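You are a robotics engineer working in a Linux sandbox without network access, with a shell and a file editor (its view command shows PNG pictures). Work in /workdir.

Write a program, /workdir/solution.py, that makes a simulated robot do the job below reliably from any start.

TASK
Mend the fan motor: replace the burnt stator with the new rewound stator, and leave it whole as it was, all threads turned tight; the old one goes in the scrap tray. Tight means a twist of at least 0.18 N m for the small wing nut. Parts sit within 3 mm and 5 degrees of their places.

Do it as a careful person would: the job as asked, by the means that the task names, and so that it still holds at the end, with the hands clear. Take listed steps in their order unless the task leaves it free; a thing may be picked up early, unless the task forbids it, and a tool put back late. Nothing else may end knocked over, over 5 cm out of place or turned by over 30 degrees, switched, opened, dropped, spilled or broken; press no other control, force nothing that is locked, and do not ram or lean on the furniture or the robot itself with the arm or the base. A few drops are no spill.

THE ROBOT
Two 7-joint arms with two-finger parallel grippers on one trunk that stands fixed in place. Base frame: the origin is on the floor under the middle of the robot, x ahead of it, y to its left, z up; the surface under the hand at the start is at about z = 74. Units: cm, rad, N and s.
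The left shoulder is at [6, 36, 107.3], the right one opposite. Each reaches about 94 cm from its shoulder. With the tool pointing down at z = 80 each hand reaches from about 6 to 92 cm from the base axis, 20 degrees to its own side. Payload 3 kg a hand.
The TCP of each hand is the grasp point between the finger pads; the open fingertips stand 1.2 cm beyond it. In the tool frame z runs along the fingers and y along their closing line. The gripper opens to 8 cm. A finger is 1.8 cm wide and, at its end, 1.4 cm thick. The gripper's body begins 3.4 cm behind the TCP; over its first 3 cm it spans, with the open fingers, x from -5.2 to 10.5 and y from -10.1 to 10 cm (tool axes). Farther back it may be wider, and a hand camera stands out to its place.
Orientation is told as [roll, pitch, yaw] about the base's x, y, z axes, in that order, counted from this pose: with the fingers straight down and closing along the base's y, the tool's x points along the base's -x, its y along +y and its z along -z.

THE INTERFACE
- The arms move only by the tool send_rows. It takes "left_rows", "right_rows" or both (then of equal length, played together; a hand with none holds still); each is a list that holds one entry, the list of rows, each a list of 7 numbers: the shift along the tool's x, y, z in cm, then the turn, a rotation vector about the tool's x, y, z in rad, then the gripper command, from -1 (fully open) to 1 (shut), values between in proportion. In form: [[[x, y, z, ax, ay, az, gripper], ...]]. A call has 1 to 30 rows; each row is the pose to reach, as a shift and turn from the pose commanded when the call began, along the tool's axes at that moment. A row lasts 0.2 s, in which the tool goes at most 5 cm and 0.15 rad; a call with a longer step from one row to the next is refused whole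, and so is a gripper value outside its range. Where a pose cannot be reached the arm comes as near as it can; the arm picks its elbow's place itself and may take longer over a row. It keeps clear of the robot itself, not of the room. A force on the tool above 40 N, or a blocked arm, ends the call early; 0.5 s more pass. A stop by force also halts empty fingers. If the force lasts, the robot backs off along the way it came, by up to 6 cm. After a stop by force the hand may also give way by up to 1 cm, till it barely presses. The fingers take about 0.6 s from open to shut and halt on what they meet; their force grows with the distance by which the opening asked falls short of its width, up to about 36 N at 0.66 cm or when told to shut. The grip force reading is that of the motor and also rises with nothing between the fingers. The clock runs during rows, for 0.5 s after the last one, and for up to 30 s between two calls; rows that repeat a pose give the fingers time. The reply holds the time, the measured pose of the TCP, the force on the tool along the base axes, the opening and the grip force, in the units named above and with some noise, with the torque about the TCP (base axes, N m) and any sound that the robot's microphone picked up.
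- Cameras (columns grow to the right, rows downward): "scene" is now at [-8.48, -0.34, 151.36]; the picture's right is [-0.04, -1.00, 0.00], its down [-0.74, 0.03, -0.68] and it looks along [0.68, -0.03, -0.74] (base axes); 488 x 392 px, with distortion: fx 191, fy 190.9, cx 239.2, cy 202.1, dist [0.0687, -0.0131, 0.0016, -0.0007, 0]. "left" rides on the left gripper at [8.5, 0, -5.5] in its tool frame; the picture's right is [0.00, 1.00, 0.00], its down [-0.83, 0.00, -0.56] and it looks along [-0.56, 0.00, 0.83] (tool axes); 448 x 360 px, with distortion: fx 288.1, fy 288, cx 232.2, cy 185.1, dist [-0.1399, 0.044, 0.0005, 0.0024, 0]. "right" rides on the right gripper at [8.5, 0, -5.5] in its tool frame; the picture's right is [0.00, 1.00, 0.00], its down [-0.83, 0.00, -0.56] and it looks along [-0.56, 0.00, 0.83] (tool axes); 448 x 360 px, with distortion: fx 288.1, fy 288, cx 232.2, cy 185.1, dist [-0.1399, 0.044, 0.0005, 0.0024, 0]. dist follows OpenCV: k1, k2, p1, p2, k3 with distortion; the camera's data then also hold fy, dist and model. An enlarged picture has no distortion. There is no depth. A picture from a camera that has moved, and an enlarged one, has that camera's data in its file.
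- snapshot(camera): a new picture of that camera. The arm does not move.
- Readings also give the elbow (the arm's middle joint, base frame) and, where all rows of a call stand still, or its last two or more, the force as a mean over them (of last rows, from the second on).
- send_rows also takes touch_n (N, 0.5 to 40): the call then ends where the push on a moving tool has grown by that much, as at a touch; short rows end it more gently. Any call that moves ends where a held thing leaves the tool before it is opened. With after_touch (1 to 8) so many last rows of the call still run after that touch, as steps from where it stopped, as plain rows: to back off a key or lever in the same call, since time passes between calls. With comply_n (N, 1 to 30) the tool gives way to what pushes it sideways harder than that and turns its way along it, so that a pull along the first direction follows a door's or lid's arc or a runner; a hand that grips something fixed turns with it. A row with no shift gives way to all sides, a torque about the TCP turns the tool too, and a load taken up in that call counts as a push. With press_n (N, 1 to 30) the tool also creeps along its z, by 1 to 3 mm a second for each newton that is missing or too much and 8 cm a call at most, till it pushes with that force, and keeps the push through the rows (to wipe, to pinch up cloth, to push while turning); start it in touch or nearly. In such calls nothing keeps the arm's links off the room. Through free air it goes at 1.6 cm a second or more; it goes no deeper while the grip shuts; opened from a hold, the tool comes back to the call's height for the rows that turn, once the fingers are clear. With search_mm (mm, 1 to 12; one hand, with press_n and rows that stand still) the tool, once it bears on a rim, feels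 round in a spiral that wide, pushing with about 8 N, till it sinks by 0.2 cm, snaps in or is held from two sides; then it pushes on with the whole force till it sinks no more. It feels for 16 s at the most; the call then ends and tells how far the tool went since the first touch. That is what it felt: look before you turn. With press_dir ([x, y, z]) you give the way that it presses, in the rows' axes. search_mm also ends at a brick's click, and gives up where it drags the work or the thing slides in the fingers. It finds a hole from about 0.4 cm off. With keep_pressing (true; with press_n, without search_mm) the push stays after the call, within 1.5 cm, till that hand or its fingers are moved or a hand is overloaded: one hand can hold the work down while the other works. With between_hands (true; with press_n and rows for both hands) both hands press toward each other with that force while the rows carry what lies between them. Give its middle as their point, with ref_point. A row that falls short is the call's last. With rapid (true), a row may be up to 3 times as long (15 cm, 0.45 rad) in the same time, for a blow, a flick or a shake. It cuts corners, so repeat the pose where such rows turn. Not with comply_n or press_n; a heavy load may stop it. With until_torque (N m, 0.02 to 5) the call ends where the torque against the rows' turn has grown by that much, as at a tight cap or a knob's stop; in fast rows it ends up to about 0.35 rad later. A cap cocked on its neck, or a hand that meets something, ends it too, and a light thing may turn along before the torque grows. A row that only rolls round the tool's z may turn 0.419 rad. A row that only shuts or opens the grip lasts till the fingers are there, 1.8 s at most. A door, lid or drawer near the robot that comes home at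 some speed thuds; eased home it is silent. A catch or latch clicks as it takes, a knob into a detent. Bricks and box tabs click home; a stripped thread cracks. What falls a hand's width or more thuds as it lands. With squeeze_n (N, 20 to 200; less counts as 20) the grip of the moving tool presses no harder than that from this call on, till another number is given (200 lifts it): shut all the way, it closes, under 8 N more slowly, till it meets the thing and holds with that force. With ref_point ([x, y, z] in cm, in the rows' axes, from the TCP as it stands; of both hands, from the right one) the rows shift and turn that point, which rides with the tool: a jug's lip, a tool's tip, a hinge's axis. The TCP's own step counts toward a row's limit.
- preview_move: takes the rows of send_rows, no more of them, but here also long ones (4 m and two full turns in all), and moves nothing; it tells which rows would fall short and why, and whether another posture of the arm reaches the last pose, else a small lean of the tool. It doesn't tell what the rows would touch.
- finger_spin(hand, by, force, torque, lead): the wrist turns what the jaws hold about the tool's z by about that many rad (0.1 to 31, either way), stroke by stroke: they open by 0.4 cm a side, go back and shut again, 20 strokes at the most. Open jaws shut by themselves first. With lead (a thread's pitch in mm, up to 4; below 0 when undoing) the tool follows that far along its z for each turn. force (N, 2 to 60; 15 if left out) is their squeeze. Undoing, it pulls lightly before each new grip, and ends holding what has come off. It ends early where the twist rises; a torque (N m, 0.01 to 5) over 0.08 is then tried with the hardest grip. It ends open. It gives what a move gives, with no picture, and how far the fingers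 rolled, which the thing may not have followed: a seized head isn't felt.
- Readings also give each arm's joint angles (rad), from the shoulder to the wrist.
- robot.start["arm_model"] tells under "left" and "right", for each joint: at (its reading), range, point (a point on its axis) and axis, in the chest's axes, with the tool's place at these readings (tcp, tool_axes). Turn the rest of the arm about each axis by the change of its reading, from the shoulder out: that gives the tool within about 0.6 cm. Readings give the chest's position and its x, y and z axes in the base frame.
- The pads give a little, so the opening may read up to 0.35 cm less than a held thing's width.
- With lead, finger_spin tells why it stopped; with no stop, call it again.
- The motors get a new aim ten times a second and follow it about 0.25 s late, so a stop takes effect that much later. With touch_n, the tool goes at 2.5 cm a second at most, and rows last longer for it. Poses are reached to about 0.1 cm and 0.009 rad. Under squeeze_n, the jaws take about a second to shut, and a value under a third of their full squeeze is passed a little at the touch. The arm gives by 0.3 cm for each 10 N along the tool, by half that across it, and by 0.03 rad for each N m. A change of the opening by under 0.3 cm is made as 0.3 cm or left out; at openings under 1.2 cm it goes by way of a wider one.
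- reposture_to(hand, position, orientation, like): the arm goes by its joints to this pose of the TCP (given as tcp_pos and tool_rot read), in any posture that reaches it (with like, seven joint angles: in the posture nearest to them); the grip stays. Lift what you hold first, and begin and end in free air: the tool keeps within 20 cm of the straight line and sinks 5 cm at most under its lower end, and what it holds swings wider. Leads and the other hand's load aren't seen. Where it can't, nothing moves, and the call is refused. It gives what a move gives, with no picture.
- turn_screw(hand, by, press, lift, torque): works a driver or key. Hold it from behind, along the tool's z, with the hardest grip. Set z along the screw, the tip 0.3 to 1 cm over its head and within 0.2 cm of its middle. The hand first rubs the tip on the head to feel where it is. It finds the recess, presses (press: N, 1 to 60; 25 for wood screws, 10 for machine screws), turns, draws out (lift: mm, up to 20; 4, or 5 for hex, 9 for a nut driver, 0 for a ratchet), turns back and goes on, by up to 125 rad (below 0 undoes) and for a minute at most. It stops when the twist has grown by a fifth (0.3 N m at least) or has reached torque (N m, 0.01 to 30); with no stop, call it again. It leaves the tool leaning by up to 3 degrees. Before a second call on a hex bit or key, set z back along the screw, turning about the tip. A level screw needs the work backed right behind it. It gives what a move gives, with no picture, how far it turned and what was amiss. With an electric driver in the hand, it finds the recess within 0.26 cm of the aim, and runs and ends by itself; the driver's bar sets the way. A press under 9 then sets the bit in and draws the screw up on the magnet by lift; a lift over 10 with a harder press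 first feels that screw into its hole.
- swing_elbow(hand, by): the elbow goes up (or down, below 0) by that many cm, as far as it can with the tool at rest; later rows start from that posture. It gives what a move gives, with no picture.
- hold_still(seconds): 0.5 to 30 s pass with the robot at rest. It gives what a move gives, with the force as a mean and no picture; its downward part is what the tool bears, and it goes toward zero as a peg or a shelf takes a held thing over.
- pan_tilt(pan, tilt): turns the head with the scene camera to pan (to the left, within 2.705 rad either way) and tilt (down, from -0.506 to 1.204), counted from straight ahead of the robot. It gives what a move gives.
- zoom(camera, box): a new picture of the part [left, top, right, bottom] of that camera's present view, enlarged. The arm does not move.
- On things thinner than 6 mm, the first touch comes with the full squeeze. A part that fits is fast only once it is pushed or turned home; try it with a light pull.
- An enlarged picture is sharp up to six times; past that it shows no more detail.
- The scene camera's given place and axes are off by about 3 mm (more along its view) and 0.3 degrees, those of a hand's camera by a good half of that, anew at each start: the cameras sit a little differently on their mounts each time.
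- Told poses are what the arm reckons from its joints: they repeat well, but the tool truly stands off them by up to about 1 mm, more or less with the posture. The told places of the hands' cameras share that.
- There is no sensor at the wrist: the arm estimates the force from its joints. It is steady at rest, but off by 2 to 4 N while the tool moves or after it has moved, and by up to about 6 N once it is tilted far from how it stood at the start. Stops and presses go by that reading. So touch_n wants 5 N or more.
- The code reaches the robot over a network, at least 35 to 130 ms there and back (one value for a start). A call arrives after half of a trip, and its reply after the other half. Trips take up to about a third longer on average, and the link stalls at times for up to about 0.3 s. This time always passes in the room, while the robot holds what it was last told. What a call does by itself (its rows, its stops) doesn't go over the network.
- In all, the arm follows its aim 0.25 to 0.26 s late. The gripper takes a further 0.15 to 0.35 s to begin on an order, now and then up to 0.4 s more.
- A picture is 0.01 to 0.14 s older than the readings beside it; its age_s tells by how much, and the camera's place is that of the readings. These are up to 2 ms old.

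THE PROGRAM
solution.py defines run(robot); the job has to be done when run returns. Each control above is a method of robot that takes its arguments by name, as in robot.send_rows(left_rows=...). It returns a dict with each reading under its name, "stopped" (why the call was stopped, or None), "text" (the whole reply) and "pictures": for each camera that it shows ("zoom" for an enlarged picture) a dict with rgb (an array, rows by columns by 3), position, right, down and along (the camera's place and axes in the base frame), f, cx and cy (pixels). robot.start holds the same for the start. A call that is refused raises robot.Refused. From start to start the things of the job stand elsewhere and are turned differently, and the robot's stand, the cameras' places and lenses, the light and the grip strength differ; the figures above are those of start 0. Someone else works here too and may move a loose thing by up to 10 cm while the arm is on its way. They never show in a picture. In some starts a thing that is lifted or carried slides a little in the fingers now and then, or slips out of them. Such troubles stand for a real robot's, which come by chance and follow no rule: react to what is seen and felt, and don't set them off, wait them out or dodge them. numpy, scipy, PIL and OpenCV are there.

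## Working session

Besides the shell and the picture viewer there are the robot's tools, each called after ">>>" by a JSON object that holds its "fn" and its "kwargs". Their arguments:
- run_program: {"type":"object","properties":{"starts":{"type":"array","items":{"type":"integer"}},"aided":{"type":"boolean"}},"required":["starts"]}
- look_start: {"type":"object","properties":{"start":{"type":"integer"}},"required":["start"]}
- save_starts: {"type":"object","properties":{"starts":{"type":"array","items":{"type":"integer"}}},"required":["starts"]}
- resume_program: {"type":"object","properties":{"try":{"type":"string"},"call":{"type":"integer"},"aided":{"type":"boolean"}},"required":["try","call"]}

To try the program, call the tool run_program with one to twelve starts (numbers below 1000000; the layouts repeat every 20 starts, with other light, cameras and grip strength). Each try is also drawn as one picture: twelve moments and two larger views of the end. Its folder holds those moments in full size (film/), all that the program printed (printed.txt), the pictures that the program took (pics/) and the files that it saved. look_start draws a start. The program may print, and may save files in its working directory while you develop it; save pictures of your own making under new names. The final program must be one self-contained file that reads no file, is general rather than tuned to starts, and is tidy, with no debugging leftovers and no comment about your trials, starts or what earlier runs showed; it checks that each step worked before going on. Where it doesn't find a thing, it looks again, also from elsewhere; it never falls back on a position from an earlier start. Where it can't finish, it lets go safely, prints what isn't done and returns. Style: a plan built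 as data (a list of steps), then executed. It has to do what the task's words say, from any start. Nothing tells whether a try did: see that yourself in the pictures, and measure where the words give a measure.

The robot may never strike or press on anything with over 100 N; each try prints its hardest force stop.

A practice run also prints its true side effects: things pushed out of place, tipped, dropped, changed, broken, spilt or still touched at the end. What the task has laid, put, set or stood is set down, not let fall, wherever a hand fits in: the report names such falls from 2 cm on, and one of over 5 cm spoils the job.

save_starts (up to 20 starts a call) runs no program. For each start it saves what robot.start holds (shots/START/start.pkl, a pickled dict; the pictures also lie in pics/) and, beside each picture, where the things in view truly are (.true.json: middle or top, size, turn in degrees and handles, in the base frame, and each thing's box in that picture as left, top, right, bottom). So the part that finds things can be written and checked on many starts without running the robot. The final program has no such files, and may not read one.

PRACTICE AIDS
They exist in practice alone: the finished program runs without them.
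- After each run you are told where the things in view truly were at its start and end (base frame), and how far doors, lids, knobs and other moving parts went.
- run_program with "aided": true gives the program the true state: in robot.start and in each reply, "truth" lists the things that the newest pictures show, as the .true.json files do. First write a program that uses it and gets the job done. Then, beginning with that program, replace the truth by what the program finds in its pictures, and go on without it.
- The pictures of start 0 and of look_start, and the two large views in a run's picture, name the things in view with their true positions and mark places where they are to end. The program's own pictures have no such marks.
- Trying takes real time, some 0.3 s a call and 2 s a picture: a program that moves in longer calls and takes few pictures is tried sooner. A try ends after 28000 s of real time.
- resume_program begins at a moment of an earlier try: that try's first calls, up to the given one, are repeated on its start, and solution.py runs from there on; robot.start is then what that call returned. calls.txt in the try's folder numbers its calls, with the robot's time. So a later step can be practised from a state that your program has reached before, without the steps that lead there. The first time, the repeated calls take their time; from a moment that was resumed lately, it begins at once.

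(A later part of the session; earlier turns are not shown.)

```bash
cd /workdir; grep -A22 "INJECTED" runs/063_start136/log.txt | cut -c1-190 | head -50
```

```text
 INJECTED tumble [([-8.4, 28.4, 2.8], 92)]
   #45 109.0 l spot capacitor NONE 0.40 p=[34.55 31.84 73.73] yaw 62 tilt 9.6 d=[-0.26  0.04 -0.26] 7.4s w=7.99 ERR [ 0.04 -0.45 -0.22] yaw 89.9 truetilt 92 BAD
   #46 109.0 l spot capacitor NONE 0.14 p=[48.08 40.13 75.16] yaw 65 tilt 97.0 d=[-0.32  5.93  1.16] 6.8s w=7.99 ERR [11.34  4.09 -1.54] yaw 92.8 truetilt 92 BAD
   #47 109.0 l spot capacitor NONE 0.09 p=[49.01 34.9  74.06] yaw -84 tilt 13.0 d=[-4.99  4.7   0.07] 7.2s w=7.99 ERR [13.56 -0.37 -0.26] yaw -55.6 truetilt 92 BAD
   #48 109.0 l measure capacitor NONE 0.00 p=[43.51  4.96 86.44] yaw -120 tilt 0.0 d=[0. 0. 0.] 0.9s w=7.99 ERR [  7.56 -29.94  12.24] yaw -91.6 truetilt 92 BAD
   #49 109.0 l spot capacitor NONE 0.37 p=[35.64 31.52 73.71] yaw 83 tilt 10.0 d=[ 0.44  0.12 -0.28] 6.8s w=7.99 ERR [ 0.51 -0.58 -0.25] yaw 111.0 truetilt 92 BAD
   #50 109.0 l spot capacitor NONE 0.36 p=[35.63 31.82 73.64] yaw 82 tilt 13.6 d=[-3.17  1.22 -0.36] 7.1s w=7.99 ERR [ 0.54 -0.49 -0.24] yaw 109.9 truetilt 92 BAD
   #51 109.0 l spot capacitor NONE 0.38 p=[39.74 35.86 75.26] yaw -151 tilt 87.0 d=[0.94 0.46 1.27] 7.2s w=7.99 ERR [ 2.1   0.66 -1.51] yaw -123.4 truetilt 92 BAD
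   #52 109.0 l spot capacitor NONE 0.16 p=[43.29 31.36 77.71] yaw 82 tilt 78.4 d=[-0.31  0.76  1.12] 6.9s w=7.99 ERR [10.75 -0.32  1.38] yaw 110.2 truetilt 92 BAD
   #53 109.0 l spot capacitor NONE 0.11 p=[47.88 38.99 74.18] yaw -177 tilt 9.7 d=[4.28 3.59 0.19] 7.7s w=7.99 ERR [10.76  5.22 -0.27] yaw -149.4 truetilt 92 BAD
   #54 109.0 l spot capacitor NONE 0.17 p=[43.86 31.45 78.77] yaw 125 tilt 167.4 d=[0.26 5.65 4.78] 7.6s w=7.99 ERR [10.15 -3.7  -0.2 ] yaw 153.0 truetilt 92 BAD
   #55 109.0 l spot capacitor NONE 0.17 p=[35.57 34.7  73.81] yaw 159 tilt 6.0 d=[ 6.37 -5.5  -0.19] 7.1s w=7.99 ERR [-0.87  1.84 -0.23] yaw -173.2 truetilt 92 BAD
   #56 109.0 l spot capacitor NONE 0.09 p=[48.95 35.15 73.96] yaw 136 tilt 14.3 d=[ 5.35 -5.05 -0.04] 6.9s w=7.99 ERR [12.22  2.43 -0.28] yaw 164.0 truetilt 92 BAD
   #57 109.0 l spot capacitor NONE 0.12 p=[47.58 34.47 76.8 ] yaw -97 tilt 16.3 d=[-0.82  3.87  0.21] 7.2s w=7.99 ERR [12.99 -0.33  2.74] yaw -69.4 truetilt 92 BAD
   #58 109.0 l spot capacitor NONE 0.14 p=[43.29 31.35 77.72] yaw 86 tilt 78.4 d=[-5.11 -4.05  1.13] 6.1s w=7.99 ERR [10.75 -0.34  1.42] yaw 114.1 truetilt 92 BAD
   #59 109.0 l spot capacitor NONE 0.17 p=[20.46 46.15 74.23] yaw -65 tilt 5.6 d=[-3.94  5.95  0.23] 7.2s w=7.99 ERR [-13.67  11.14  -0.09] yaw -36.9 truetilt 92 BAD
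   #60 109.0 l spot capacitor NONE 0.15 p=[44.88 30.68 73.55] yaw -76 tilt 15.4 d=[-3.52  4.88 -0.45] 7.0s w=7.99 ERR [ 9.62 -3.91 -0.38] yaw -47.9 truetilt 92 BAD
   #61 109.0 l spot capacitor NONE -0.03 p=[22.12 46.4  75.4 ] yaw 43 tilt 89.6 d=[-7.08  1.4   1.41] 7.7s w=7.99 ERR [-10.05  14.05  -1.44] yaw 70.5 truetilt 92 BAD
   #62 109.0 l spot capacitor NONE 0.35 p=[43.62 14.46 73.91] yaw -127 tilt 16.3 d=[ 4.82 -1.74 -0.08] 7.5s w=7.99 ERR [  6.98 -19.73  -0.3 ] yaw -99.4 truetilt 92 BAD
   #63 109.0 l spot capacitor NONE 0.13 p=[49.65 34.95 73.84] yaw 76 tilt 14.5 d=[ 1.25 -5.25 -0.15] 7.3s w=7.99 ERR [14.29  3.21 -0.33] yaw 103.8 truetilt 92 BAD
   #64 109.0 l spot capacitor NONE -0.04 p=[54.8  19.07 75.29] yaw 73 tilt 89.2 d=[ 6.4  -1.93  1.29] 7.1s w=7.99 ERR [ 16.65 -14.96  -1.43] yaw 100.9 truetilt 92 BAD
      HOME left [ 0.15 -0.64 -0.27  2.74 -0.18  1.03  0.03]
   #66 253.6 s spot capacitor NONE 0.40 p=[36.58 34.31 74.17] yaw -111 tilt 11.7 d=[-0.63 -0.29  0.18] 7.2s ERR [ 0.38 -0.53 -0.1 ] yaw -82.7 truetilt 92 BAD
```

```bash
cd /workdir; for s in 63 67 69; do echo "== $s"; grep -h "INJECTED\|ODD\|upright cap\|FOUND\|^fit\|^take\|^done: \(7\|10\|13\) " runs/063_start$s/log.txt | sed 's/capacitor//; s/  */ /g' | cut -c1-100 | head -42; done
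```

```text
== 63
 INJECTED tumble [([10.7, 40.1, 1.3], 92)]
 FOUND rel=[10.57 37.17 1.59] r=38.6 tilt 90 mounted False
 upright left p=[69.61 37.03 75.8 ] yaw -59 lean -30 open 3.9 0.2s
 upright left p=[69.63 36.98 75.68] yaw -59 lean -30 open 3.9 0.2s
 ODD tilt 91 lean -30 askew 61 line [1. 0.07 0. ] w=2.58
 upright left p=[46.4 11.8 78.62] yaw 90 lean 55 open 4.1 0.0s
 FOUND rel=[-9.11 16.6 0.24] r=18.9 tilt 0 mounted False
 upright left p=[46.34 12.26 78.06] yaw -12 lean 0 open 3.9 0.2s
 upright left p=[46.23 12.08 77.9 ] yaw -9 lean 0 open 3.9 0.2s
 ODD tilt 0 lean -0 askew 0 line [0. 1. 0.] w=2.69
 upright left p=[46.4 11.8 78.02] yaw -90 lean 0 open 4.2 0.0s
 FOUND rel=[-12.55 13.67 0.01] r=18.6 tilt 0 mounted False
done: 7 fit t=262.6 calls=186
 INJECTED tumble [([11.4, 51.6, 1.2], 92)]
 FOUND rel=[ 9.22 49.29 1.57] r=50.1 tilt 93 mounted False
 upright left p=[71.39 47.1 75.4 ] yaw -101 lean -10 open 3.9 0.2s
 upright left p=[71.54 47.49 75.4 ] yaw -102 lean -10 open 3.9 0.2s
 ODD tilt 94 lean -10 askew 84 line [1. 0.07 0. ] w=2.58
 upright left p=[46.4 9. 78.07] yaw 90 lean 60 open 4.1 0.0s
 FOUND rel=[-9.12 15.36 0.29] r=17.9 tilt 0 mounted False
 upright right p=[46.41 10.88 78.15] yaw -9 lean 0 open 3.9 0.3s
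 upright right p=[46.28 10.83 77.86] yaw -7 lean 0 open 3.9 0.2s
 ODD tilt 0 lean 0 askew 0 line [0. 1. 0.] w=2.69
 upright right p=[ 46.4 -24.6 78.01] yaw 90 lean 0 open 4.2 0.0s
 FOUND rel=[-11.86 -16.7 -0.05] r=20.5 tilt 0 mounted False
done: 10 fit t=457.1 calls=307
 INJECTED tumble [([-9.3, 41.6, 1.2], 92)]
 FOUND rel=[-9.6 38.63 1.46] r=39.8 tilt 91 mounted False
 upright left p=[50.01 38.44 75.71] yaw -64 lean -30 open 3.9 0.2s
 upright left p=[50. 38.44 75.69] yaw -64 lean -30 open 3.9 0.2s
 ODD tilt 91 lean -30 askew 61 line [1. 0.07 0. ] w=2.58
 upright left p=[46.4 11.8 78.46] yaw 90 lean 55 open 4.1 0.0s
 FOUND rel=[-9.2 16.54 0.24] r=18.9 tilt 0 mounted False
 upright left p=[46.3 11.61 78.14] yaw -0 lean 0 open 3.9 0.2s
 upright left p=[46.21 11.9 77.87] yaw -2 lean 0 open 3.9 0.2s
 ODD tilt 0 lean -0 askew 0 line [0.01 1. 0. ] w=2.65
 upright left p=[46.4 11.8 77.95] yaw -90 lean 0 open 4.2 0.0s
 FOUND rel=[-12.67 13.66 -0.04] r=18.6 tilt 0 mounted False
done: 13 fit t=667.9 calls=449
 INJECTED cover row 1 of 5 [ 0.03 -0. 15.74]
take off cover: the cover slipped in the fingers
 FOUND cover rel=[-0.03 0.02 5.15] r=0.0 tilt 0 mounted True
== 67
 INJECTED tumble [([-10.1, 36.9, 1.2], 92)]
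 FOUND rel=[-10.61 33.94 1.41] r=35.6 tilt 90 mounted False
 upright left p=[54.13 43.65 75.67] yaw -66 lean -30 open 3.9 0.2s
 upright left p=[54.18 43.61 75.66] yaw -66 lean -30 open 3.9 0.2s
 ODD tilt 91 lean -30 askew 61 line [1. 0.08 0. ] w=2.58
 upright left p=[74.4 23. 77.88] yaw 90 lean 55 open 4.1 0.0s
fit : the capacitor slipped in the fingers
 FOUND rel=[ 6.95 19.01 1.52] r=20.2 tilt 92 mounted False
 upright left p=[69.79 28.85 75.52] yaw -121 lean -30 open 3.9 0.2s
 upright left p=[69.89 28.87 75.65] yaw -121 lean -30 open 3.9 0.2s
 ODD tilt 91 lean -30 askew 61 line [1. 0.07 0. ] w=2.58
 upright left p=[74.4 28.6 77.87] yaw 90 lean 60 open 4.1 0.0s
 FOUND rel=[ 7.99 23.39 0.28] r=24.7 tilt 0 mounted False
done: 7 fit t=268.3 calls=190
 INJECTED tumble [([11.8, 30.6, 1.2], 92)]
 FOUND rel=[10.72 27.77 1.37] r=29.8 tilt 92 mounted False
 upright left p=[76.3 37.15 75.71] yaw -76 lean -30 open 3.9 0.2s
 upright left p=[76.41 37.17 75.69] yaw -76 lean -30 open 3.9 0.2s
 ODD tilt 92 lean -30 askew 62 line [1. 0.09 0. ] w=2.58
 upright left p=[74.4 20.2 77.94] yaw 90 lean 60 open 4.1 0.0s
 FOUND rel=[13.79 14.73 0.3 ] r=20.2 tilt 7 mounted False
 upright left p=[74.27 19.77 78.17] yaw 3 lean 0 open 3.9 0.2s
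 upright left p=[74.23 20.19 77.91] yaw 13 lean 0 open 3.9 0.2s
 ODD tilt 0 lean 0 askew 0 line [0. 1. 0.] w=2.69
 upright left p=[54.8 45.4 78.11] yaw 45 lean 0 open 4.2 0.0s
 FOUND rel=[-6.15 41.96 0. ] r=42.4 tilt 0 mounted False
fit : the capacitor slipped in the fingers
 FOUND rel=[-6.04 41.54 0.44] r=42.0 tilt 0 mounted False
done: 10 fit t=539.9 calls=360
 INJECTED tumble [([10.3, 22.9, 2.7], 92)]
 FOUND rel=[10.62 22.34 -0.51] r=24.7 tilt 17 mounted False
fit : the capacitor is not to be seen
== 69
 INJECTED tumble [([-13.4, 46.3, 1.2], 92)]
 FOUND rel=[-14. 43.21 1.46] r=45.4 tilt 93 mounted False
 upright left p=[45.97 57.7 75.5 ] yaw -69 lean -30 open 3.9 0.2s
 upright left p=[46.04 57.78 75.57] yaw -69 lean -20 open 3.9 0.2s
 ODD tilt 91 lean -20 askew 71 line [1. 0.07 0. ] w=2.57
 upright left p=[ 46.4 -13.4 77.98] yaw 90 lean 60 open 4.1 0.0s
 FOUND rel=[ -8.91 -22.2 0.23] r=23.9 tilt 0 mounted False
 upright right p=[ 46.52 -12.03 78.1 ] yaw -6 lean 0 open 3.9 0.3s
 upright right p=[ 46.52 -11.93 77.82] yaw -0 lean 0 open 3.9 0.2s
 ODD tilt 0 lean 0 askew 0 line [0. 1. 0.] w=2.66
 upright right p=[49.2 -7.8 78.01] yaw 90 lean 0 open 4.2 0.0s
 FOUND rel=[ -9.79 -14.72 -0.03] r=17.7 tilt 0 mounted False
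fit : the capacitor slipped in the fingers
 FOUND rel=[ -8.13 -14.71 0.4 ] r=16.8 tilt 0 mounted False
 upright right p=[50.05 -7.85 78.23] yaw -5 lean -10 open 3.9 0.2s
 upright right p=[49.88 -7.86 77.88] yaw -6 lean -10 open 3.9 0.2s
 ODD tilt 0 lean -10 askew 10 line [1. 0. 0.] w=2.69
 upright right p=[49.2 -7.8 78.02] yaw 45 lean -5 open 4.2 0.0s
 FOUND rel=[-11.63 -15.67 0.02] r=19.5 tilt 0 mounted False
done: 7 fit t=346.8 calls=233
take off : the capacitor slipped in the fingers
 FOUND rel=[ -5.36 -16.89 1.46] r=17.7 tilt 92 mounted False
 upright right p=[ 55.26 -11.01 75.37] yaw 160 lean -10 open 3.9 0.2s
 upright right p=[ 55.23 -11.09 75.38] yaw 159 lean -10 open 3.9 0.2s
 ODD tilt 93 lean -10 askew 83 line [1. 0.08 0. ] w=2.59
 upright right p=[ 46.4 -10.6 77.6] yaw -90 lean 60 open 4.1 0.0s
 FOUND rel=[-15.09 -21.77 0.26] r=26.5 tilt 0 mounted False
 INJECTED tumble [([2.5, -20.6, 2.8], 92)]
 FOUND rel=[ 5.5 -18.18 1.5 ] r=19.0 tilt 88 mounted False
 upright right p=[ 60.32 -11.54 75.25] yaw 80 lean -10 open 3.9 0.2s
 FOUND rel=[ 5.35 -18.16 0.87] r=18.9 tilt 88 mounted False
 upright left p=[ 60.24 -11.12 75.35] yaw -99 lean 20 open 3.9 0.3s
 FOUND rel=[ 5.27 -18.16 0.73] r=18.9 tilt 87 mounted False
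 upright right p=[ 61.83 -10.13 75.42] yaw 96 lean -30 open 7.6 0.3s
 FOUND rel=[ 5.25 -18.16 0.78] r=18.9 tilt 87 mounted False
 upright left p=[ 60.1 -11.5 75.42] yaw 81 lean 30 open 3.9 0.4s
```

```bash
cd /workdir; ls; wc -l src/*; grep -n "rests" src/*.py; cat dev/ed.py; cat dev/build.sh; cat dev/cap_test.py
```

```text
__pycache__
dev
m.png
m2.png
pics
runs
shots
solution.py
src
start0
summ.py
   310 src/a_core.py
   106 src/b_shapes.py
   480 src/c_vision.py
  1078 src/d_job.py
   162 src/x_check.py
   151 src/x_truth.py
  2287 total
src/b_shapes.py:37:    rests: tuple = (0,)       # tilts in degrees at which it may lie
src/b_shapes.py:52:                    rests=(0, 18, 44, *FALLEN), waist=(0, 0, 9.0)),
src/b_shapes.py:54:                     rests=(0, 90), waist=(0, 0, 0.55)),
src/b_shapes.py:56:                  rests=(0, 90), waist=(0, 0, 0.35)),
src/b_shapes.py:58:                   rests=(0, 22, 44)),
src/b_shapes.py:60:                       rests=(0, 90, -90, 180), waist=(CAN, 0, 3.8)),
src/b_shapes.py:62:                 rests=(0, 92, 118, 180), waist=(0, 0, 1.2)),
src/c_vision.py:312:    """The best fit of a thing that rests on the point's level, at one of the tilts and in any yaw."""
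src/c_vision.py:469:    def spot(self, kind, point, reach, rests, table, room, others):
src/c_vision.py:470:        """The score and the pose of such a thing that rests near the point, at one of these tilts."""
src/c_vision.py:474:        score, pose = scan(view, outline, point, reach, rests)
src/d_job.py:142:        reach, rests = 0.6 * extent + 1.5, thing.shape.rests if thing.name in self.places else (0,)
src/d_job.py:147:            return (camera.spot(thing.kind, point, reach, rests, self.table, self.room, others) for point in points[:count])
A='/workdir/src/a_core.py'; V='/workdir/src/c_vision.py'; J='/workdir/src/d_job.py'; B='/workdir/src/b_shapes.py'; X='/workdir/src/x_check.py'
def sub(f,a,b):
    s=open(f).read(); assert s.count(a)==1,(f,a,s.count(a)); open(f,'w').write(s.replace(a,b))
def block(f,a,b,new):
    """replace from the start of a up to the start of b"""
    s=open(f).read(); assert s.count(a)==1,(f,a,s.count(a)); i=s.index(a); j=s.index(b,i+1); open(f,'w').write(s[:i]+new+s[j:])
#!/bin/sh
# build.sh final | check ['python line' ...]
cd /workdir
{ cat src/a_core.py; echo; echo; cat src/b_shapes.py; echo; echo; cat src/c_vision.py; echo; echo; cat src/d_job.py; } > solution.py
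if [ "$1" = check ]; then cat src/x_check.py >> solution.py; shift; for l in "$@"; do echo "$l" >> solution.py; done; fi
python -m py_compile solution.py; python -m pyflakes solution.py 2>/dev/null | head
def tumble(job,name):
    t=job.things[name]
    if not LAST['dropped']:
        arm,hold,_=job.approach(t,job.spots); job.pick_up(arm,t,hold); P=job.free_points(t); T=job.terrain(1.5)
        for _ in range(500):
            p=P[RNG.integers(len(P))][1]; q=hand_pose(p+up(RNG.uniform(4.5,8)),RNG.uniform(-150,150)*DEG,RNG.uniform(52,75)*DEG)
            if T.clearance(q,hand_points(8))>0 and job.effort(arm,q)<np.inf and job.reaches(arm,[q.moved(up(8)),q]): break
        else: raise SystemError('no tumble')
        job.travel(arm,q); arm.load=None; LAST['dropped']=True; arm.set_fingers(5); arm.shift(up(6)); arm.set_fingers(8)
        t.pose=upright(p); print(' INJECTED tumble',[x for x in truth_near(job,t) if x[0][2]<4])
        job.find(t)
    
STEPS=PLAN[:6]+[(tumble,'capacitor'),(Job.fit,'capacitor'),(Job.take_off,'capacitor')]*3+PLAN[6:14]
```

```bash
cd /workdir; cat src/c_vision.py
```

```text
# ---------------------------------------------------------------- outlines

def circle(radius, height, side=0, at=(0, 0), count=48):
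    """Samples of an edge: point, direction, and the brighter side (1 the left or inner, -1 the other, 0 either)."""
    turns = np.arange(count) * 2 * np.pi / count
    return np.array([(*(vec(*at, height) + radius * toward(a)), *toward(a + np.pi / 2), side) for a in turns])


def lines(corners, spacing, side=0):
    samples = []
    for a, b in zip(np.array(corners, float), np.array(corners[1:], float)):
        count = max(round(norm(b - a) / spacing), 1)
        samples += [(*(a + (b - a) * (k + 0.5) / count), *((b - a) / norm(b - a)), side) for k in range(count)]
    return np.array(samples)


def turned(edges, angle):
    turn = spin(up(angle)).T
    return np.hstack([edges[:, :3] @ turn, edges[:, 3:6] @ turn, edges[:, 6:]])


class Outline:
    """What a thing shows: fixed edges, the flanks of rods, and solids that hide what lies behind them.

    Rods and solids are upright cylinders (x, y, radius, bottom, top). Detail is in pixels per cm.
    The outline repeats after a turn by the period; a fit counts from the least score on.
    A long thing has two ends, which are outlines of their own, and shows other, ragged edges when it has fallen over.
    """

    def __init__(self, detail, least, edges, solids=(), rods=(), period=0.0, ends=(), fallen=()):
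        self.detail, self.least, self.rods, self.period, self.ends = detail, least, rods, period, ends
        self.edges, self.fallen = np.vstack(edges), fallen
        self.solids = np.array([*solids, *rods], float).reshape(-1, 5)
        self.middle = self.edges[:, :3].mean(0)
        self.extent = norm(self.edges[:, :3] - self.middle).max()
        self.small = self.extent < 4.5
        rims = [circle(radius, z, at=(x, y), count=16) for x, y, radius, low, high in self.solids for z in (*np.arange(low, high, 1.0), high)]
        self.points = np.vstack([np.zeros((1, 7)), self.edges, *rims])[:, :3]
        x, y, radius, bottom, top = self.solids.T
        self.bulk = np.average([x, y, (bottom + top) / 2], 1, radius ** 2 * (top - bottom)) if len(x) else self.middle

    def edges_at(self, pose):
        return np.vstack(self.fallen) if self.fallen and pose.tilt > 75 * DEG else self.edges

    def allowance(self, pose):
        """What is added to the score for ragged edges."""
        return np.interp(abs(pose.tilt / DEG - vec(*FALLEN)).min(), (2, 9), (0.1, 0)) if self.fallen else 0.0

    def seen_from(self, eye, pose):
        """The edges in the thing's own frame, with the flanks that its rods turn to the eye."""
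        edges, eye = [self.edges_at(pose)], pose.inv() @ eye
        for x, y, radius, bottom, top in self.rods:
            sight = level(eye - vec(x, y, 0))
            for way in (-1, 1) if norm(sight) > 1.5 * radius else ():
                foot = vec(x, y, 0) + radius * toward(np.arctan2(sight[1], sight[0]) + way * np.arccos(radius / norm(sight)))
                edges.append(lines([foot + up(bottom), foot + up(top)], (top - bottom) / 14))
        return np.vstack(edges)


def hidden(points, eye, solids):
    """Which of the points lie behind one of the solids."""
    ray, start = (eye - points)[:, None], points[:, None, :2] - solids[:, :2]
    rise = np.where(abs(ray[..., 2]) < 1e-6, 1e-6, ray[..., 2])
    ends = np.clip([(solids[:, k] + skin - points[:, 2:]) / rise for k, skin in ((3, 0.03), (4, -0.03))], 0, 1)
    low, high = ends.min(0), ends.max(0)
    nearest = np.clip(-(start * ray[..., :2]).sum(-1) / ((ray[..., :2] ** 2).sum(-1) + 1e-9), low, high)
    return ((high > low) & (norm(start + nearest[..., None] * ray[..., :2]) < solids[:, 2] - 0.025)).any(1)


def screened(points, eye, screens, margin=0.0):
    """Which of the points lie behind one of the screens (a pose and its solids), grown by the margin."""
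    behind = np.zeros(len(points), bool)
    for pose, solids in screens:
        behind[~behind] = hidden(pose.inv() @ points[~behind], pose.inv() @ eye, solids + vec(0, 0, 1, -1, 1) * margin)
    return behind


def finger_solids(width):
    parts = [(-0.3, 0.72, 0.72, -1, 1.1), (0.3, 0.72, 0.72, -1, 1.1), (0, 1.3, 1.1, -2.2, -0.6), (0, 2.0, 1.3, -5, -2)]
    return np.array([(x, way * (y + width / 2), *rest) for x, y, *rest in parts for way in (-1, 1)])


WING = [(0.7, 0.19), (1.01, 0.29), (1.66, 0.94), (1.675, 1.46), (1.525, 1.71), (1.05, 1.725), (0.54, 0.86)]
LUG = [(7.05, 1.16), (8.4, 0.9), (8.9, 0.39)]
PAD = [(0.9, 4.91, 0.7), (0.9, 4.91, -0.55), (0.9, 4.79, -0.55), (0.9, 3.88, -1.49)]
STUDS = [(*(STUD_RADIUS * toward(angle))[:2], 0.29, 5.4, STUD_TOP - 0.15) for angle in STUD_ANGLES]
RIM = [(7.99 * x - 0.9 * dx, 8.46 * y - 0.9 * dy, 2.6) for x, y, dx, dy in
       ((1, -1, 0, -1), (1, 1, 0, 1), (1, 1, 1, 0), (-1, 1, -1, 0), (-1, 1, 0, 1), (-1, -1, 0, -1), (-1, -1, -1, 0), (1, -1, 1, 0))]
SHAFT_END = [circle(0.481, 11.68, -1, count=32), circle(0.747, 11.55, count=32)]
HOLES = [circle(0.35, 2.85, -1, 1.927 * toward(angle * DEG)[:2], 14) for angle in range(30, 360, 60)]
STATOR_RIM = [circle(5.2, 1.5), circle(5.2, 2.85), circle(0.747, 11.55, count=16)]
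EAR = np.vstack([lines([(x, y, 3.2) for x, y in LUG + [(x, -y) for x, y in LUG[::-1]]], 0.25), circle(0.375, 3.2, 0, (STUD_RADIUS, 0), 12)])

OUTLINES = {
    'housing': Outline(7, 0.45, [circle(8.98, 5.2, count=64), circle(5.36, 5.8, -1, count=64),
                                 *[circle(0.19, 9.74, 0, stud[:2], 8) for stud in STUDS]],
                       [(0, 0, 8.9, 1, 5.15)], STUDS, 120 * DEG),
    'stator': Outline(8, 0.55, SHAFT_END + HOLES, [(0, 0, 5.1, 1.5, 2.8), (0, 0, 0.9, 2.8, 4.2)], [(0, 0, 0.746, 4.3, 11.53)], 60 * DEG,
                      (Outline(8, 0, SHAFT_END), Outline(8, 0, HOLES, period=60 * DEG)), STATOR_RIM),
    'shaft': Outline(20, 0.4, [circle(0.481, 11.68, -1), circle(0.747, 11.55)]),
    'bearing': Outline(18, 0.42, [circle(1.507, 0.79, -1), circle(1.066, 0.83, 1), circle(0.818, 0.67, count=24), circle(1.752, 0.92)],
                       [(0, 0, 1.7, 0, 0.65)]),
    'ring': Outline(18, 0.5, [circle(1.494, 0.68, count=64), circle(0.777, 0.7)], [(0, 0, 1.48, 0, 0.65)]),
    'cover': Outline(8, 0.42, [circle(4.605, 3.04, 1, count=64), circle(5.19, 3.035, -1, count=64), circle(7.1, 2.53),
                               circle(0.835, 4.93, -1, count=24), *[turned(EAR, angle) for angle in STUD_ANGLES]],
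                     [(0, 0, 7.0, 0, 2.4), (0, 0, 2.25, 2.4, 4.85), *[(*stud[:2], 0.85, 2.7, 3.1) for stud in STUDS]], period=120 * DEG),
    'capacitor': Outline(14, 0.46, [*[circle(1.21, z, count=32) for z in (0.04, 1.59)], *[circle(0.79, z, count=20) for z in (0.04, 1.59)],
                                    circle(1.355, 1.48, 1, (CAN, 0)), circle(1.31, 5.14, 0, (CAN, 0)), circle(1.36, 0.03, 0, (CAN, 0), 32)],
                         [(1.45, 0, 0.55, 0.1, 1.45)], [(0, 0, 1.21, 0.05, 1.58), (CAN, 0, 1.352, 0.05, 5.1)], 360 * DEG),
    'nut': Outline(22, 0.38, [circle(0.648, 0.755, count=32), circle(0.685, 0.015, count=24), *[circle(0.341, z, count=20) for z in (0.015, 0.755)],
                              *[lines([(way * x, y, z) for x, z in WING], 0.12) for way in (-1, 1) for y in (-0.143, 0.143)]],
                   [(0, 0, 0.66, 0.05, 0.72), *[(way * x, 0, 0.14, np.interp(x, (0.7, 1, 1.6), (0.25, 0.35, 1.0)), min(1.7 * x - 0.2, 1.67))
                                                for way in (-1, 1) for x in np.arange(0.7, 1.6, 0.11)]], period=180 * DEG),
    'stud': Outline(30, 0.38, [circle(0.199, 1.29, count=24), circle(0.397, 0, -1, count=24)], rods=[(0, 0, 0.299, 0.05, 1.15)]),
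    'tray': Outline(4, 0.65, [lines(RIM + RIM[:1], 0.5)], period=180 * DEG),
    'leaflet': Outline(2, 0.6, [lines([(0, -21, 0), (0, 21, 0), (13.5, 21, 26.5), (13.5, -21, 26.5), (0, -21, 0)], 0.8, -1)], period=360 * DEG),
    'fingers': Outline(20, 0.6, [lines([(x, way * y, z) for x, y, z in PAD], 0.06, way) for way in (-1, 1)]),
}


# ---------------------------------------------------------------- pictures

NEAREST = 3.0


def camera_pose(picture):
    return Pose(picture['position'], np.array([picture['right'], picture['down'], picture['along']]).T)


class View:
    """A picture without distortion, with its camera and with the solids that may stand in the way."""

    def __init__(self, picture, screens=()):
        self.pose = camera_pose(picture)
        self.f, self.centre = picture['f'], vec(picture['cx'], picture['cy'])
        self.rgb = cv2.GaussianBlur(picture['rgb'].astype(np.float32), (0, 0), 0.8)
        self.size, self.screens = vec(*self.rgb.shape[1::-1]), screens

    def project(self, points):
        local = self.pose.inv() @ points
        return self.centre + self.f * local[..., :2] / np.maximum(local[..., 2:], 0.1)

    def ground(self, pixels, height):
        """The points at that height which these pixels show."""
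        rays = np.insert((pixels - self.centre) / self.f, 2, 1.0, axis=-1) @ self.pose.R.T
        return self.pose.p + rays * (height - self.pose.p[2]) / np.minimum(rays[..., 2:], -0.01)

    def shows(self, point):
        return (abs(self.project(point) - self.size / 2) < self.size / 2).all()

    def scale(self, point):
        return self.f / max((self.pose.inv() @ point)[2], NEAREST)

    def edges(self, outline, pose):
        """The outline's visible samples: their points, pixels, normals in the picture, and brighter sides."""
        edges = outline.seen_from(self.pose.p, pose)
        points = pose @ edges[:, :3]
        pixels = self.project(points)
        along = self.project(points + 0.01 * edges[:, 3:6] @ pose.R.T) - pixels
        seen = (pixels > 3).all(1) & (pixels < self.size - 4).all(1)
        seen[seen] = ~screened(points[seen], self.pose.p, [(pose, outline.solids), *self.screens])
        normals = along[:, ::-1] * (1, -1) / (norm(along)[:, None] + 1e-9)
        return points[seen], pixels[seen], normals[seen], edges[seen, 6]

    def share_seen(self, outline, pose):
        """How much of the side that the thing turns to the camera is in the picture and not behind something."""
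        points = outline.seen_from(self.pose.p, pose)[:, :3]
        return len(self.edges(outline, pose)[0]) / max((~hidden(points, pose.inv() @ self.pose.p, outline.solids)).sum(), 1)

    def edge_offsets(self, pixels, normals, sides, reach):
        """How far along each normal the likeliest edge lies, and how clear it is."""
        steps = np.arange(-2 * np.ceil(reach) - 2, 2 * np.ceil(reach) + 3) / 2
        profile = 0
        for aside in (-1.5, 0, 1.5):
            track = (pixels + aside * normals[:, ::-1] * (-1, 1))[:, None] + steps[:, None] * normals[:, None]
            profile = profile + cv2.remap(self.rgb, track.astype(np.float32), None, cv2.INTER_LINEAR, borderMode=cv2.BORDER_REPLICATE)
        slope = (profile[:, 2:] - profile[:, :-2]) / (profile.mean((1, 2), keepdims=True) + 45)
        slope = np.sqrt((slope ** 2).mean(2)) * (slope.mean(2) * sides[:, None] >= 0)
        before, middle, after, steps = slope[:, :-2], slope[:, 1:-1], slope[:, 2:], steps[2:-2]
        clear = (middle >= np.maximum(before, after)) * middle / (middle + 0.03)
        peak = np.arange(len(pixels)), np.argmax(clear * np.exp(-0.5 * (steps / reach) ** 2), 1)
        rest = (after - before)[peak] / np.maximum((2 * middle - before - after)[peak], 1e-6)
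        return steps[peak[1]] + np.clip(rest, -1, 1) / 4, clear[peak]


class Matcher:
    """Rates poses of an outline by how well its edges run along those of a scaled-down view."""

    def __init__(self, view, outline, point, reach, coarse=1.0):
        self.view, self.outline = view, outline
        self.zoom = min(outline.detail / coarse / view.scale(point), 1.0)
        self.step = 2.5 / (self.zoom * view.scale(point) * outline.extent)
        self.reach = int(reach * view.scale(point) * self.zoom) + 2
        small = np.log(cv2.resize(view.rgb, None, fx=self.zoom, fy=self.zoom, interpolation=cv2.INTER_AREA) + 12)
        dx, dy = (cv2.Sobel(small, -1, *order) / 8 for order in ((1, 0), (0, 1)))
        power = (dx ** 2 + dy ** 2).mean(2) + 0.02 ** 2
        field = [dx.mean(2) / np.sqrt(power), dy.mean(2) / np.sqrt(power), (dx ** 2 - dy ** 2).mean(2) / power, 2 * (dx * dy).mean(2) / power]
        self.field = np.pad(np.stack(field, -1), [(self.reach + 1,) * 2] * 2 + [(0, 0)])

    def samples(self, pose):
        """The outline's visible samples: their points, normals in the picture, cells of the field, and weights on it."""
        points, pixels, normals, sides = self.view.edges(self.outline, pose)
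        (x, y), half = normals.T, 1 - abs(sides) / 2
        weights = np.stack([sides * x / 2, sides * y / 2, half * (x * x - y * y), half * 2 * x * y], 1).astype(np.float32)
        return points, normals, np.round((pixels + 0.5) * self.zoom - 0.5).astype(int).T + self.reach + 1, weights

    def weakest(self, pose):
        """The score of the edges that run the way which fits worst. A chance line in the picture earns little of it."""
        _, normals, (u, v), weights = self.samples(pose)
        shares = (normals @ toward(np.pi / 12 * np.arange(12))[:2]) ** 2
        return ((weights * self.field[v, u]).sum(1) @ shares / (shares.sum(0) + 7.5)).min()

    def slide(self, pose, reach=None):
        """The best score within reach (in pixels) of the pose, and the pose shifted level to where it is found."""
        reach = self.reach if reach is None else min(reach, self.reach)
        points, _, (u, v), weights = self.samples(pose)
        if len(points) < 20:
            return 0.0, pose
        windows = np.lib.stride_tricks.sliding_window_view(self.field, (2 * reach + 1,) * 2, (0, 1))
        scores = np.tensordot(weights, windows[v - reach, u - reach], 2) / (len(points) + 15)
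        shift = vec(*np.unravel_index(scores.argmax(), scores.shape)[::-1]) - reach
        middle = points.mean(0)
        return float(scores.max()), pose.moved(self.view.ground(self.view.project(middle) + shift / self.zoom, middle[2]) - middle)


COARSE = 1.6


def nudged(pose, change, pivot):
    turn = spin(change[3:])
    return Pose(pivot + change[:3] + turn @ (pose.p - pivot), turn @ pose.R)


def steps_over(limit, step):
    return np.arange(-(limit // step), limit // step + 1) * step


def variants(matcher, pose, height=0.0, tilt=0.0, yaw=0.0):
    """Poses that show in the same part of the view, and differ from this one by up to that much."""
    outline, eye, step = matcher.outline, matcher.view.pose.p, matcher.step
    pivot, slender = pose @ outline.middle, max(np.ptp(outline.edges[:, 2]) / outline.extent, 1)
    tilts = steps_over(tilt, 2 * step / slender)
    return [nudged(pose, vec(*(eye - pivot) * share, *(vec(x, y, 0) + turn * pose.R[:, 2])), pivot)
            for share in steps_over(height / abs(eye - pivot)[2], 0.8 * step)
            for turn in steps_over(min(yaw, outline.period / 2), step) for x in tilts for y in tilts]


def leaders(fits, outline, count):
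    """The best of the scored poses, without those that lie close to a better one."""
    poses = []
    for _, pose in sorted(fits, key=first, reverse=True):
        if len(poses) < count and all(norm(pose @ outline.points - other @ outline.points).mean() > 4 / outline.detail for other in poses):
            poses.append(pose)
    return poses


def rough_fit(matcher, pose, spread, step):
    """Betters a pose that was found with coarser steps, in tilt, in yaw and in height."""
    for limits in ((0, spread.tilt, 0), (0, 0, min(spread.yaw, step + spread.tilt / 2)), (spread.height / 2, 0, 0)):
        _, pose = max((matcher.slide(variant, 6) for variant in variants(matcher, pose, *limits)), key=first)
    return pose


def fine_fit(view, outline, pose, guess, spread):
    """Draws the outline onto the nearest edges of the view, held to the guess as far as the spread says."""
    doubt = vec(spread.aside, spread.aside, spread.height, spread.tilt, spread.tilt, max(spread.yaw, 0.01)) / 2
    for share in (2.5, 1.8, 1.2, 0.8, 0.6, 0.6):
        pivot = pose @ outline.middle
        points, pixels, normals, sides = view.edges(outline, pose)
        if len(points) < 20:
            break
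        reach = max(share * view.scale(pivot) / outline.detail, 1.5)
        offsets, clear = view.edge_offsets(pixels, normals, sides, reach)
        pull = np.insert(normals, 2, -(normals * (pixels - view.centre)).sum(1) / view.f, axis=1) @ view.pose.R.T
        pull *= view.f / (view.pose.inv() @ points)[:, 2:]
        slopes = np.hstack([pull, np.cross(points - pivot, pull)])
        weight = clear * 25 / len(points) / max(0.012 * view.scale(pivot), 0.4) ** 2
        away, change = vec(*(pivot - guess @ outline.middle), *rotvec(pose.R @ guess.R.T)), np.zeros(6)
        for _ in range(5):
            trust = weight / (1 + ((offsets - slopes @ change) * 3 / reach) ** 2)
            change = np.linalg.solve(slopes.T * trust @ slopes + np.diag(doubt ** -2), slopes.T * trust @ offsets - away / doubt ** 2)
        pose = nudged(pose, change, pivot)
    return pose


def swung(view, pose, fixed, loose):
    """The pose, swung about one end of the thing till the other end lies where it is best seen."""
    pivot, old = pose @ fixed.middle, pose.R @ (loose.middle - fixed.middle)
    matcher = Matcher(view, loose, pivot + old, 0.6 * norm(old))
    _, found = max((matcher.slide(variant) for variant in variants(matcher, pose, 1.5, 0, np.pi)), key=first)
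    sight = view.pose.p + np.linspace(0.5, 1.5, 400)[:, None] * (found @ loose.middle - view.pose.p) - pivot
    new = sight[np.argmin(abs(norm(sight) - norm(old)) + 0.05 * norm(sight - old))]
    return Pose(pivot, Rotation.align_vectors([new], [old])[0].as_matrix() @ found.R) @ Pose(-fixed.middle)


def locate(view, outline, guess, spread):
    """The pose near the guess that fits the view best, and its score between 0 and 1."""
    if (view.pose.inv() @ guess @ outline.middle)[2] < NEAREST:
        return 0.0, guess
    coarse, fine = (Matcher(view, outline, guess @ outline.middle, spread.aside, k) for k in (COARSE, 1))
    fits = [coarse.slide(pose) for pose in variants(coarse, guess, spread.height, 0, spread.yaw)]
    poses = [rough_fit(fine, pose, spread, coarse.step) for pose in leaders(fits, outline, 4)]
    best = max((fine.slide(fine_fit(view, outline, pose, guess, spread), 0) for pose in [guess, *poses]), key=first)
    for ends in (outline.ends, outline.ends[::-1], outline.ends):
        if ends and best[0] < outline.least + 0.17:
            pose = swung(view, best[1], *ends)
            best = max(best, fine.slide(fine_fit(view, outline, pose, pose, Spread(2.5, 2.5, 10, 10)), 0), key=first)
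    return best[0] + outline.allowance(best[1]), best[1]


def scan(view, outline, point, reach, tilts):
    """The best fit of a thing that rests on the point's level, at one of the tilts and in any yaw."""
    matcher, fine, starts, fits = Matcher(view, outline, point, reach, COARSE), Matcher(view, outline, point, 0), [], []
    for tilt in tilts:
        turns = [spin(up(yaw)) @ spin((tilt * DEG, 0, 0)) for yaw in np.arange(0, 2 * np.pi if tilt else outline.period + 1e-3, matcher.step)]
        height = point[2] - (outline.points @ turns[0][2]).min() + turns[0][2] @ outline.bulk
        middle = view.ground(view.project(point), height)
        starts += leaders([matcher.slide(Pose(middle - turn @ outline.bulk, turn)) for turn in turns], outline, 3)
    for start in starts:
        yaw = 60 if not outline.small and 0.1 < start.tilt < 1 else 6
        near = Spread(0.1 * outline.extent, min(0.1 * outline.extent, 0.5), 14 if outline.extent < 9 else 1, yaw)
        score, pose = locate(view, outline, start, near)
        if outline.small:
            score = (score + fine.weakest(pose)) / 2
        unlikely = 0.06 * (pose.tilt > 150 * DEG)
        fits.append((score * min(view.share_seen(outline, pose) / 0.8, 1) - unlikely, pose))
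    return max(fits, key=first)


def with_clip(view, outline, score, pose):
    """A capacitor's can fits however it is turned, and best with the clip hidden behind it. Takes the turn in which most edges fit."""
    def proof(fit):
        return (fit[0] - 0.3) * len(view.edges(outline, fit[1])[0])

    if score < outline.least or pose.tilt > 40 * DEG:
        return score, pose
    matcher = Matcher(view, outline, pose.p, 0, COARSE)
    fits = [matcher.slide(pose @ upright(vec(CAN, 0, 0), turn) @ Pose((-CAN, 0, 0)), 1) for turn in np.arange(15, 346, 5) * DEG]
    rivals = [locate(view, outline, rival, RESTING) for rival in leaders([(proof(fit), fit[1]) for fit in fits], outline, 2)]
    rival = max(rivals, key=proof)
    return rival if proof(rival) > 1.1 * proof((score, pose)) else (score, pose)


def levelled(kind, pose, limit=6 * DEG):
    """Takes out a tilt that is too small to be told from such a thing's outline."""
    if kind in ('stator', 'cover') or pose.tilt > limit:
        return pose
    middle = OUTLINES[kind].middle
    return upright(pose @ middle, pose.yaw) @ Pose(-middle)


GRID = 0.4
AREA = np.stack(np.meshgrid(np.arange(10, 110, GRID), np.arange(-75, 75, GRID), [0], indexing='ij'), -1)[:, :, 0]


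def bare_mat(view, cells):
    """Which cells of a level grid are in the picture, and which of them show the mat's green."""
    pixels = view.project(cells)
    shown = ((pixels > 1) & (pixels < view.size - 2)).all(-1)
    blur = norm(cells[0, 1] - cells[0, 0]) / 3 * view.scale(view.ground(view.size / 2, cells[0, 0, 2]))
    colours = np.log(cv2.remap(cv2.GaussianBlur(view.rgb, (0, 0), blur), pixels.astype(np.float32), None, cv2.INTER_LINEAR) + 12)
    green = colours[..., 1] - colours[..., 0]
    return shown, shown & (green > 0.55 * np.percentile(green[shown | ~shown.any()], 85))


def at_cells(grid, points):
    """The values of a grid over AREA at these points."""
    cells = np.clip(np.round((points - AREA[0, 0])[..., :2] / GRID).astype(int), 0, np.array(grid.shape) - 1)
    return grid[cells[..., 0], cells[..., 1]]


def stands_out(view, outline, pose, table, room):
    """From 0 to 1, how well the mat shows round the thing, where nothing known hides it, and not through it."""
    middle = view.ground(view.project(pose @ outline.bulk), table)
    steps = np.linspace(-2, 2, 60) * outline.extent * view.scale(pose.p) / view.scale(middle)
    cells = middle + np.stack(np.meshgrid(steps, steps, [0]), -1)[:, :, 0]
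    shown, mat = bare_mat(view, cells)
    shown &= at_cells(room, cells) > 0.5
    shown[shown] = ~screened(cells[shown], view.pose.p, view.screens, 0.5)
    mat = mat[shown]
    within, near, far = (screened(cells[shown], view.pose.p, [(pose, outline.solids)], by) for by in (0, 0.25, 0.8))
    return min(2.5 * np.r_[~mat[within], [1] * 5].mean(), np.r_[mat[far & ~near], [1] * 20].mean())


def depth_within(mask):
    return cv2.distanceTransform(np.pad(mask, 1).astype(np.uint8), cv2.DIST_L2, 5)[1:-1, 1:-1] * GRID


def bench_of(mat):
    """For each cell, how far it lies within the outline of the mat."""
    wide = cv2.morphologyEx(mat.astype(np.uint8), cv2.MORPH_OPEN, np.ones((15, 15)))
    contours = cv2.findContours(wide, cv2.RETR_EXTERNAL, cv2.CHAIN_APPROX_SIMPLE)[0]
    if not contours:
        raise Trouble('the bench is not seen')
    return depth_within(cv2.fillConvexPoly(0 * wide, cv2.convexHull(max(contours, key=cv2.contourArea)), 1))


def blobs(mask, thickness, spacing):
    """Points that cover the parts of the mask which are that thick, the thickest first."""
    depth, points = depth_within(mask), []
    while depth.max() >= thickness / 2:
        points.append(AREA[np.unravel_index(depth.argmax(), depth.shape)])
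        depth[norm(AREA - points[-1]) < spacing + depth.max() / 2] = 0
    return points


class Camera:
    def __init__(self, link, name, arm=None):
        self.link, self.name, self.arm = link, name, arm
        self.lens = link.robot.start['pictures'][name]
        pose = camera_pose(self.lens)
        self.mount = self.carrier.inv() @ pose
        self.offset = pose.R.T @ (pose.p - self.carrier.p)

    @property
    def carrier(self):
        return self.arm.pose if self.arm else Pose()

    def look(self, points, others=()):
        """An enlarged picture that just holds the points."""
        lens = self.lens
        size, focal = vec(*lens['rgb'].shape[1::-1]), vec(lens['f'], lens.get('fy', lens['f']))
        local = (self.carrier @ self.mount).inv() @ points
        rays = np.clip(local[:, :2] / np.maximum(local[:, 2:], 0.5), -0.65 * size / focal, 0.65 * size / focal)
        bent = cv2.projectPoints(np.insert(rays, 2, 1, axis=1), np.zeros(3), np.zeros(3), np.eye(3), vec(*lens.get('dist', [0] * 5)))[0]
        pixels = np.clip(bent[:, 0] * focal + (lens['cx'], lens['cy']), 0, size)
        half = size / 2 * np.clip((np.ptp(pixels, axis=0) / size).max(), 1 / 6, 1)
        middle = np.clip((pixels.min(0) + pixels.max(0)) / 2, half, size - half)
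        box = [float(x) for x in (*(middle - half), *(middle + half))]
        screens = [(thing.pose, OUTLINES[thing.kind].solids) for thing in others if thing.kind in OUTLINES]
        if self.arm:
            screens.append((self.arm.pose, finger_solids(self.arm.width)))
        view = View(self.link.call('zoom', camera=self.name, box=box)['pictures']['zoom'], screens)
        view.pose.p = self.carrier.p + view.pose.R @ self.offset
        return view

    def frame(self, outline, pose, spread, others):
        corners = box_points((-1, -1, -1), (1, 1, 1), 9) * (vec(spread.aside, spread.aside, spread.height) * 0.7 + 0.2)
        return self.look(np.vstack([pose @ outline.edges_at(pose)[::3, :3] + corner for corner in corners]), others)

    def calibrate(self):
        """Learns where the camera truly sits, from the look of its own open fingers."""
        outline, spread = OUTLINES['fingers'], Spread(0.7, 0.7, 0.01, 0)
        view = self.frame(outline, self.arm.pose, spread, ())
        view.screens = ()
        score, pose = locate(view, outline, self.arm.pose, spread)
        if score < outline.least:
            raise Trouble(f'the {self.name} camera does not see its fingers')
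        self.offset = view.pose.R.T @ (view.pose.p - pose.p)

    def fit(self, kind, guess, spread, others):
        """The score and the pose of such a thing near the guess."""
        outline = OUTLINES[kind]
        view = self.frame(outline, guess, spread, others)
        if kind == 'stator':
            spread = Spread(spread.aside, spread.height, spread.tilt / DEG, 30)
        score, pose = locate(view, outline, guess, spread)
        if kind == 'stator':
            pose = pose @ upright(up(0), -(guess.inv() @ pose).yaw)
        if kind == 'capacitor':
            score, pose = with_clip(view, outline, score, pose)
        return score, levelled(kind, pose)

    def measure(self, kind, guess, spread, others):
        """The pose of such a thing near the guess, or None."""
        score, pose = self.fit(kind, guess, spread, others)
        return pose if score > OUTLINES[kind].least else None

    def spot(self, kind, point, reach, rests, table, room, others):
        """The score and the pose of such a thing that rests near the point, at one of these tilts."""
        outline = OUTLINES[kind]
        span = outline.extent + reach
        view = self.look(point + box_points((-span, -span, 0), (span, span, outline.points[:, 2].max()), 99), others)
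        score, pose = scan(view, outline, point, reach, rests)
        if kind == 'capacitor':
            score, pose = with_clip(view, outline, score, pose)
        if outline.small:
            score -= np.interp(stands_out(view, outline, pose, table, room), (0.55, 0.8), (0.15, 0))
        return score, levelled(kind, pose)
```

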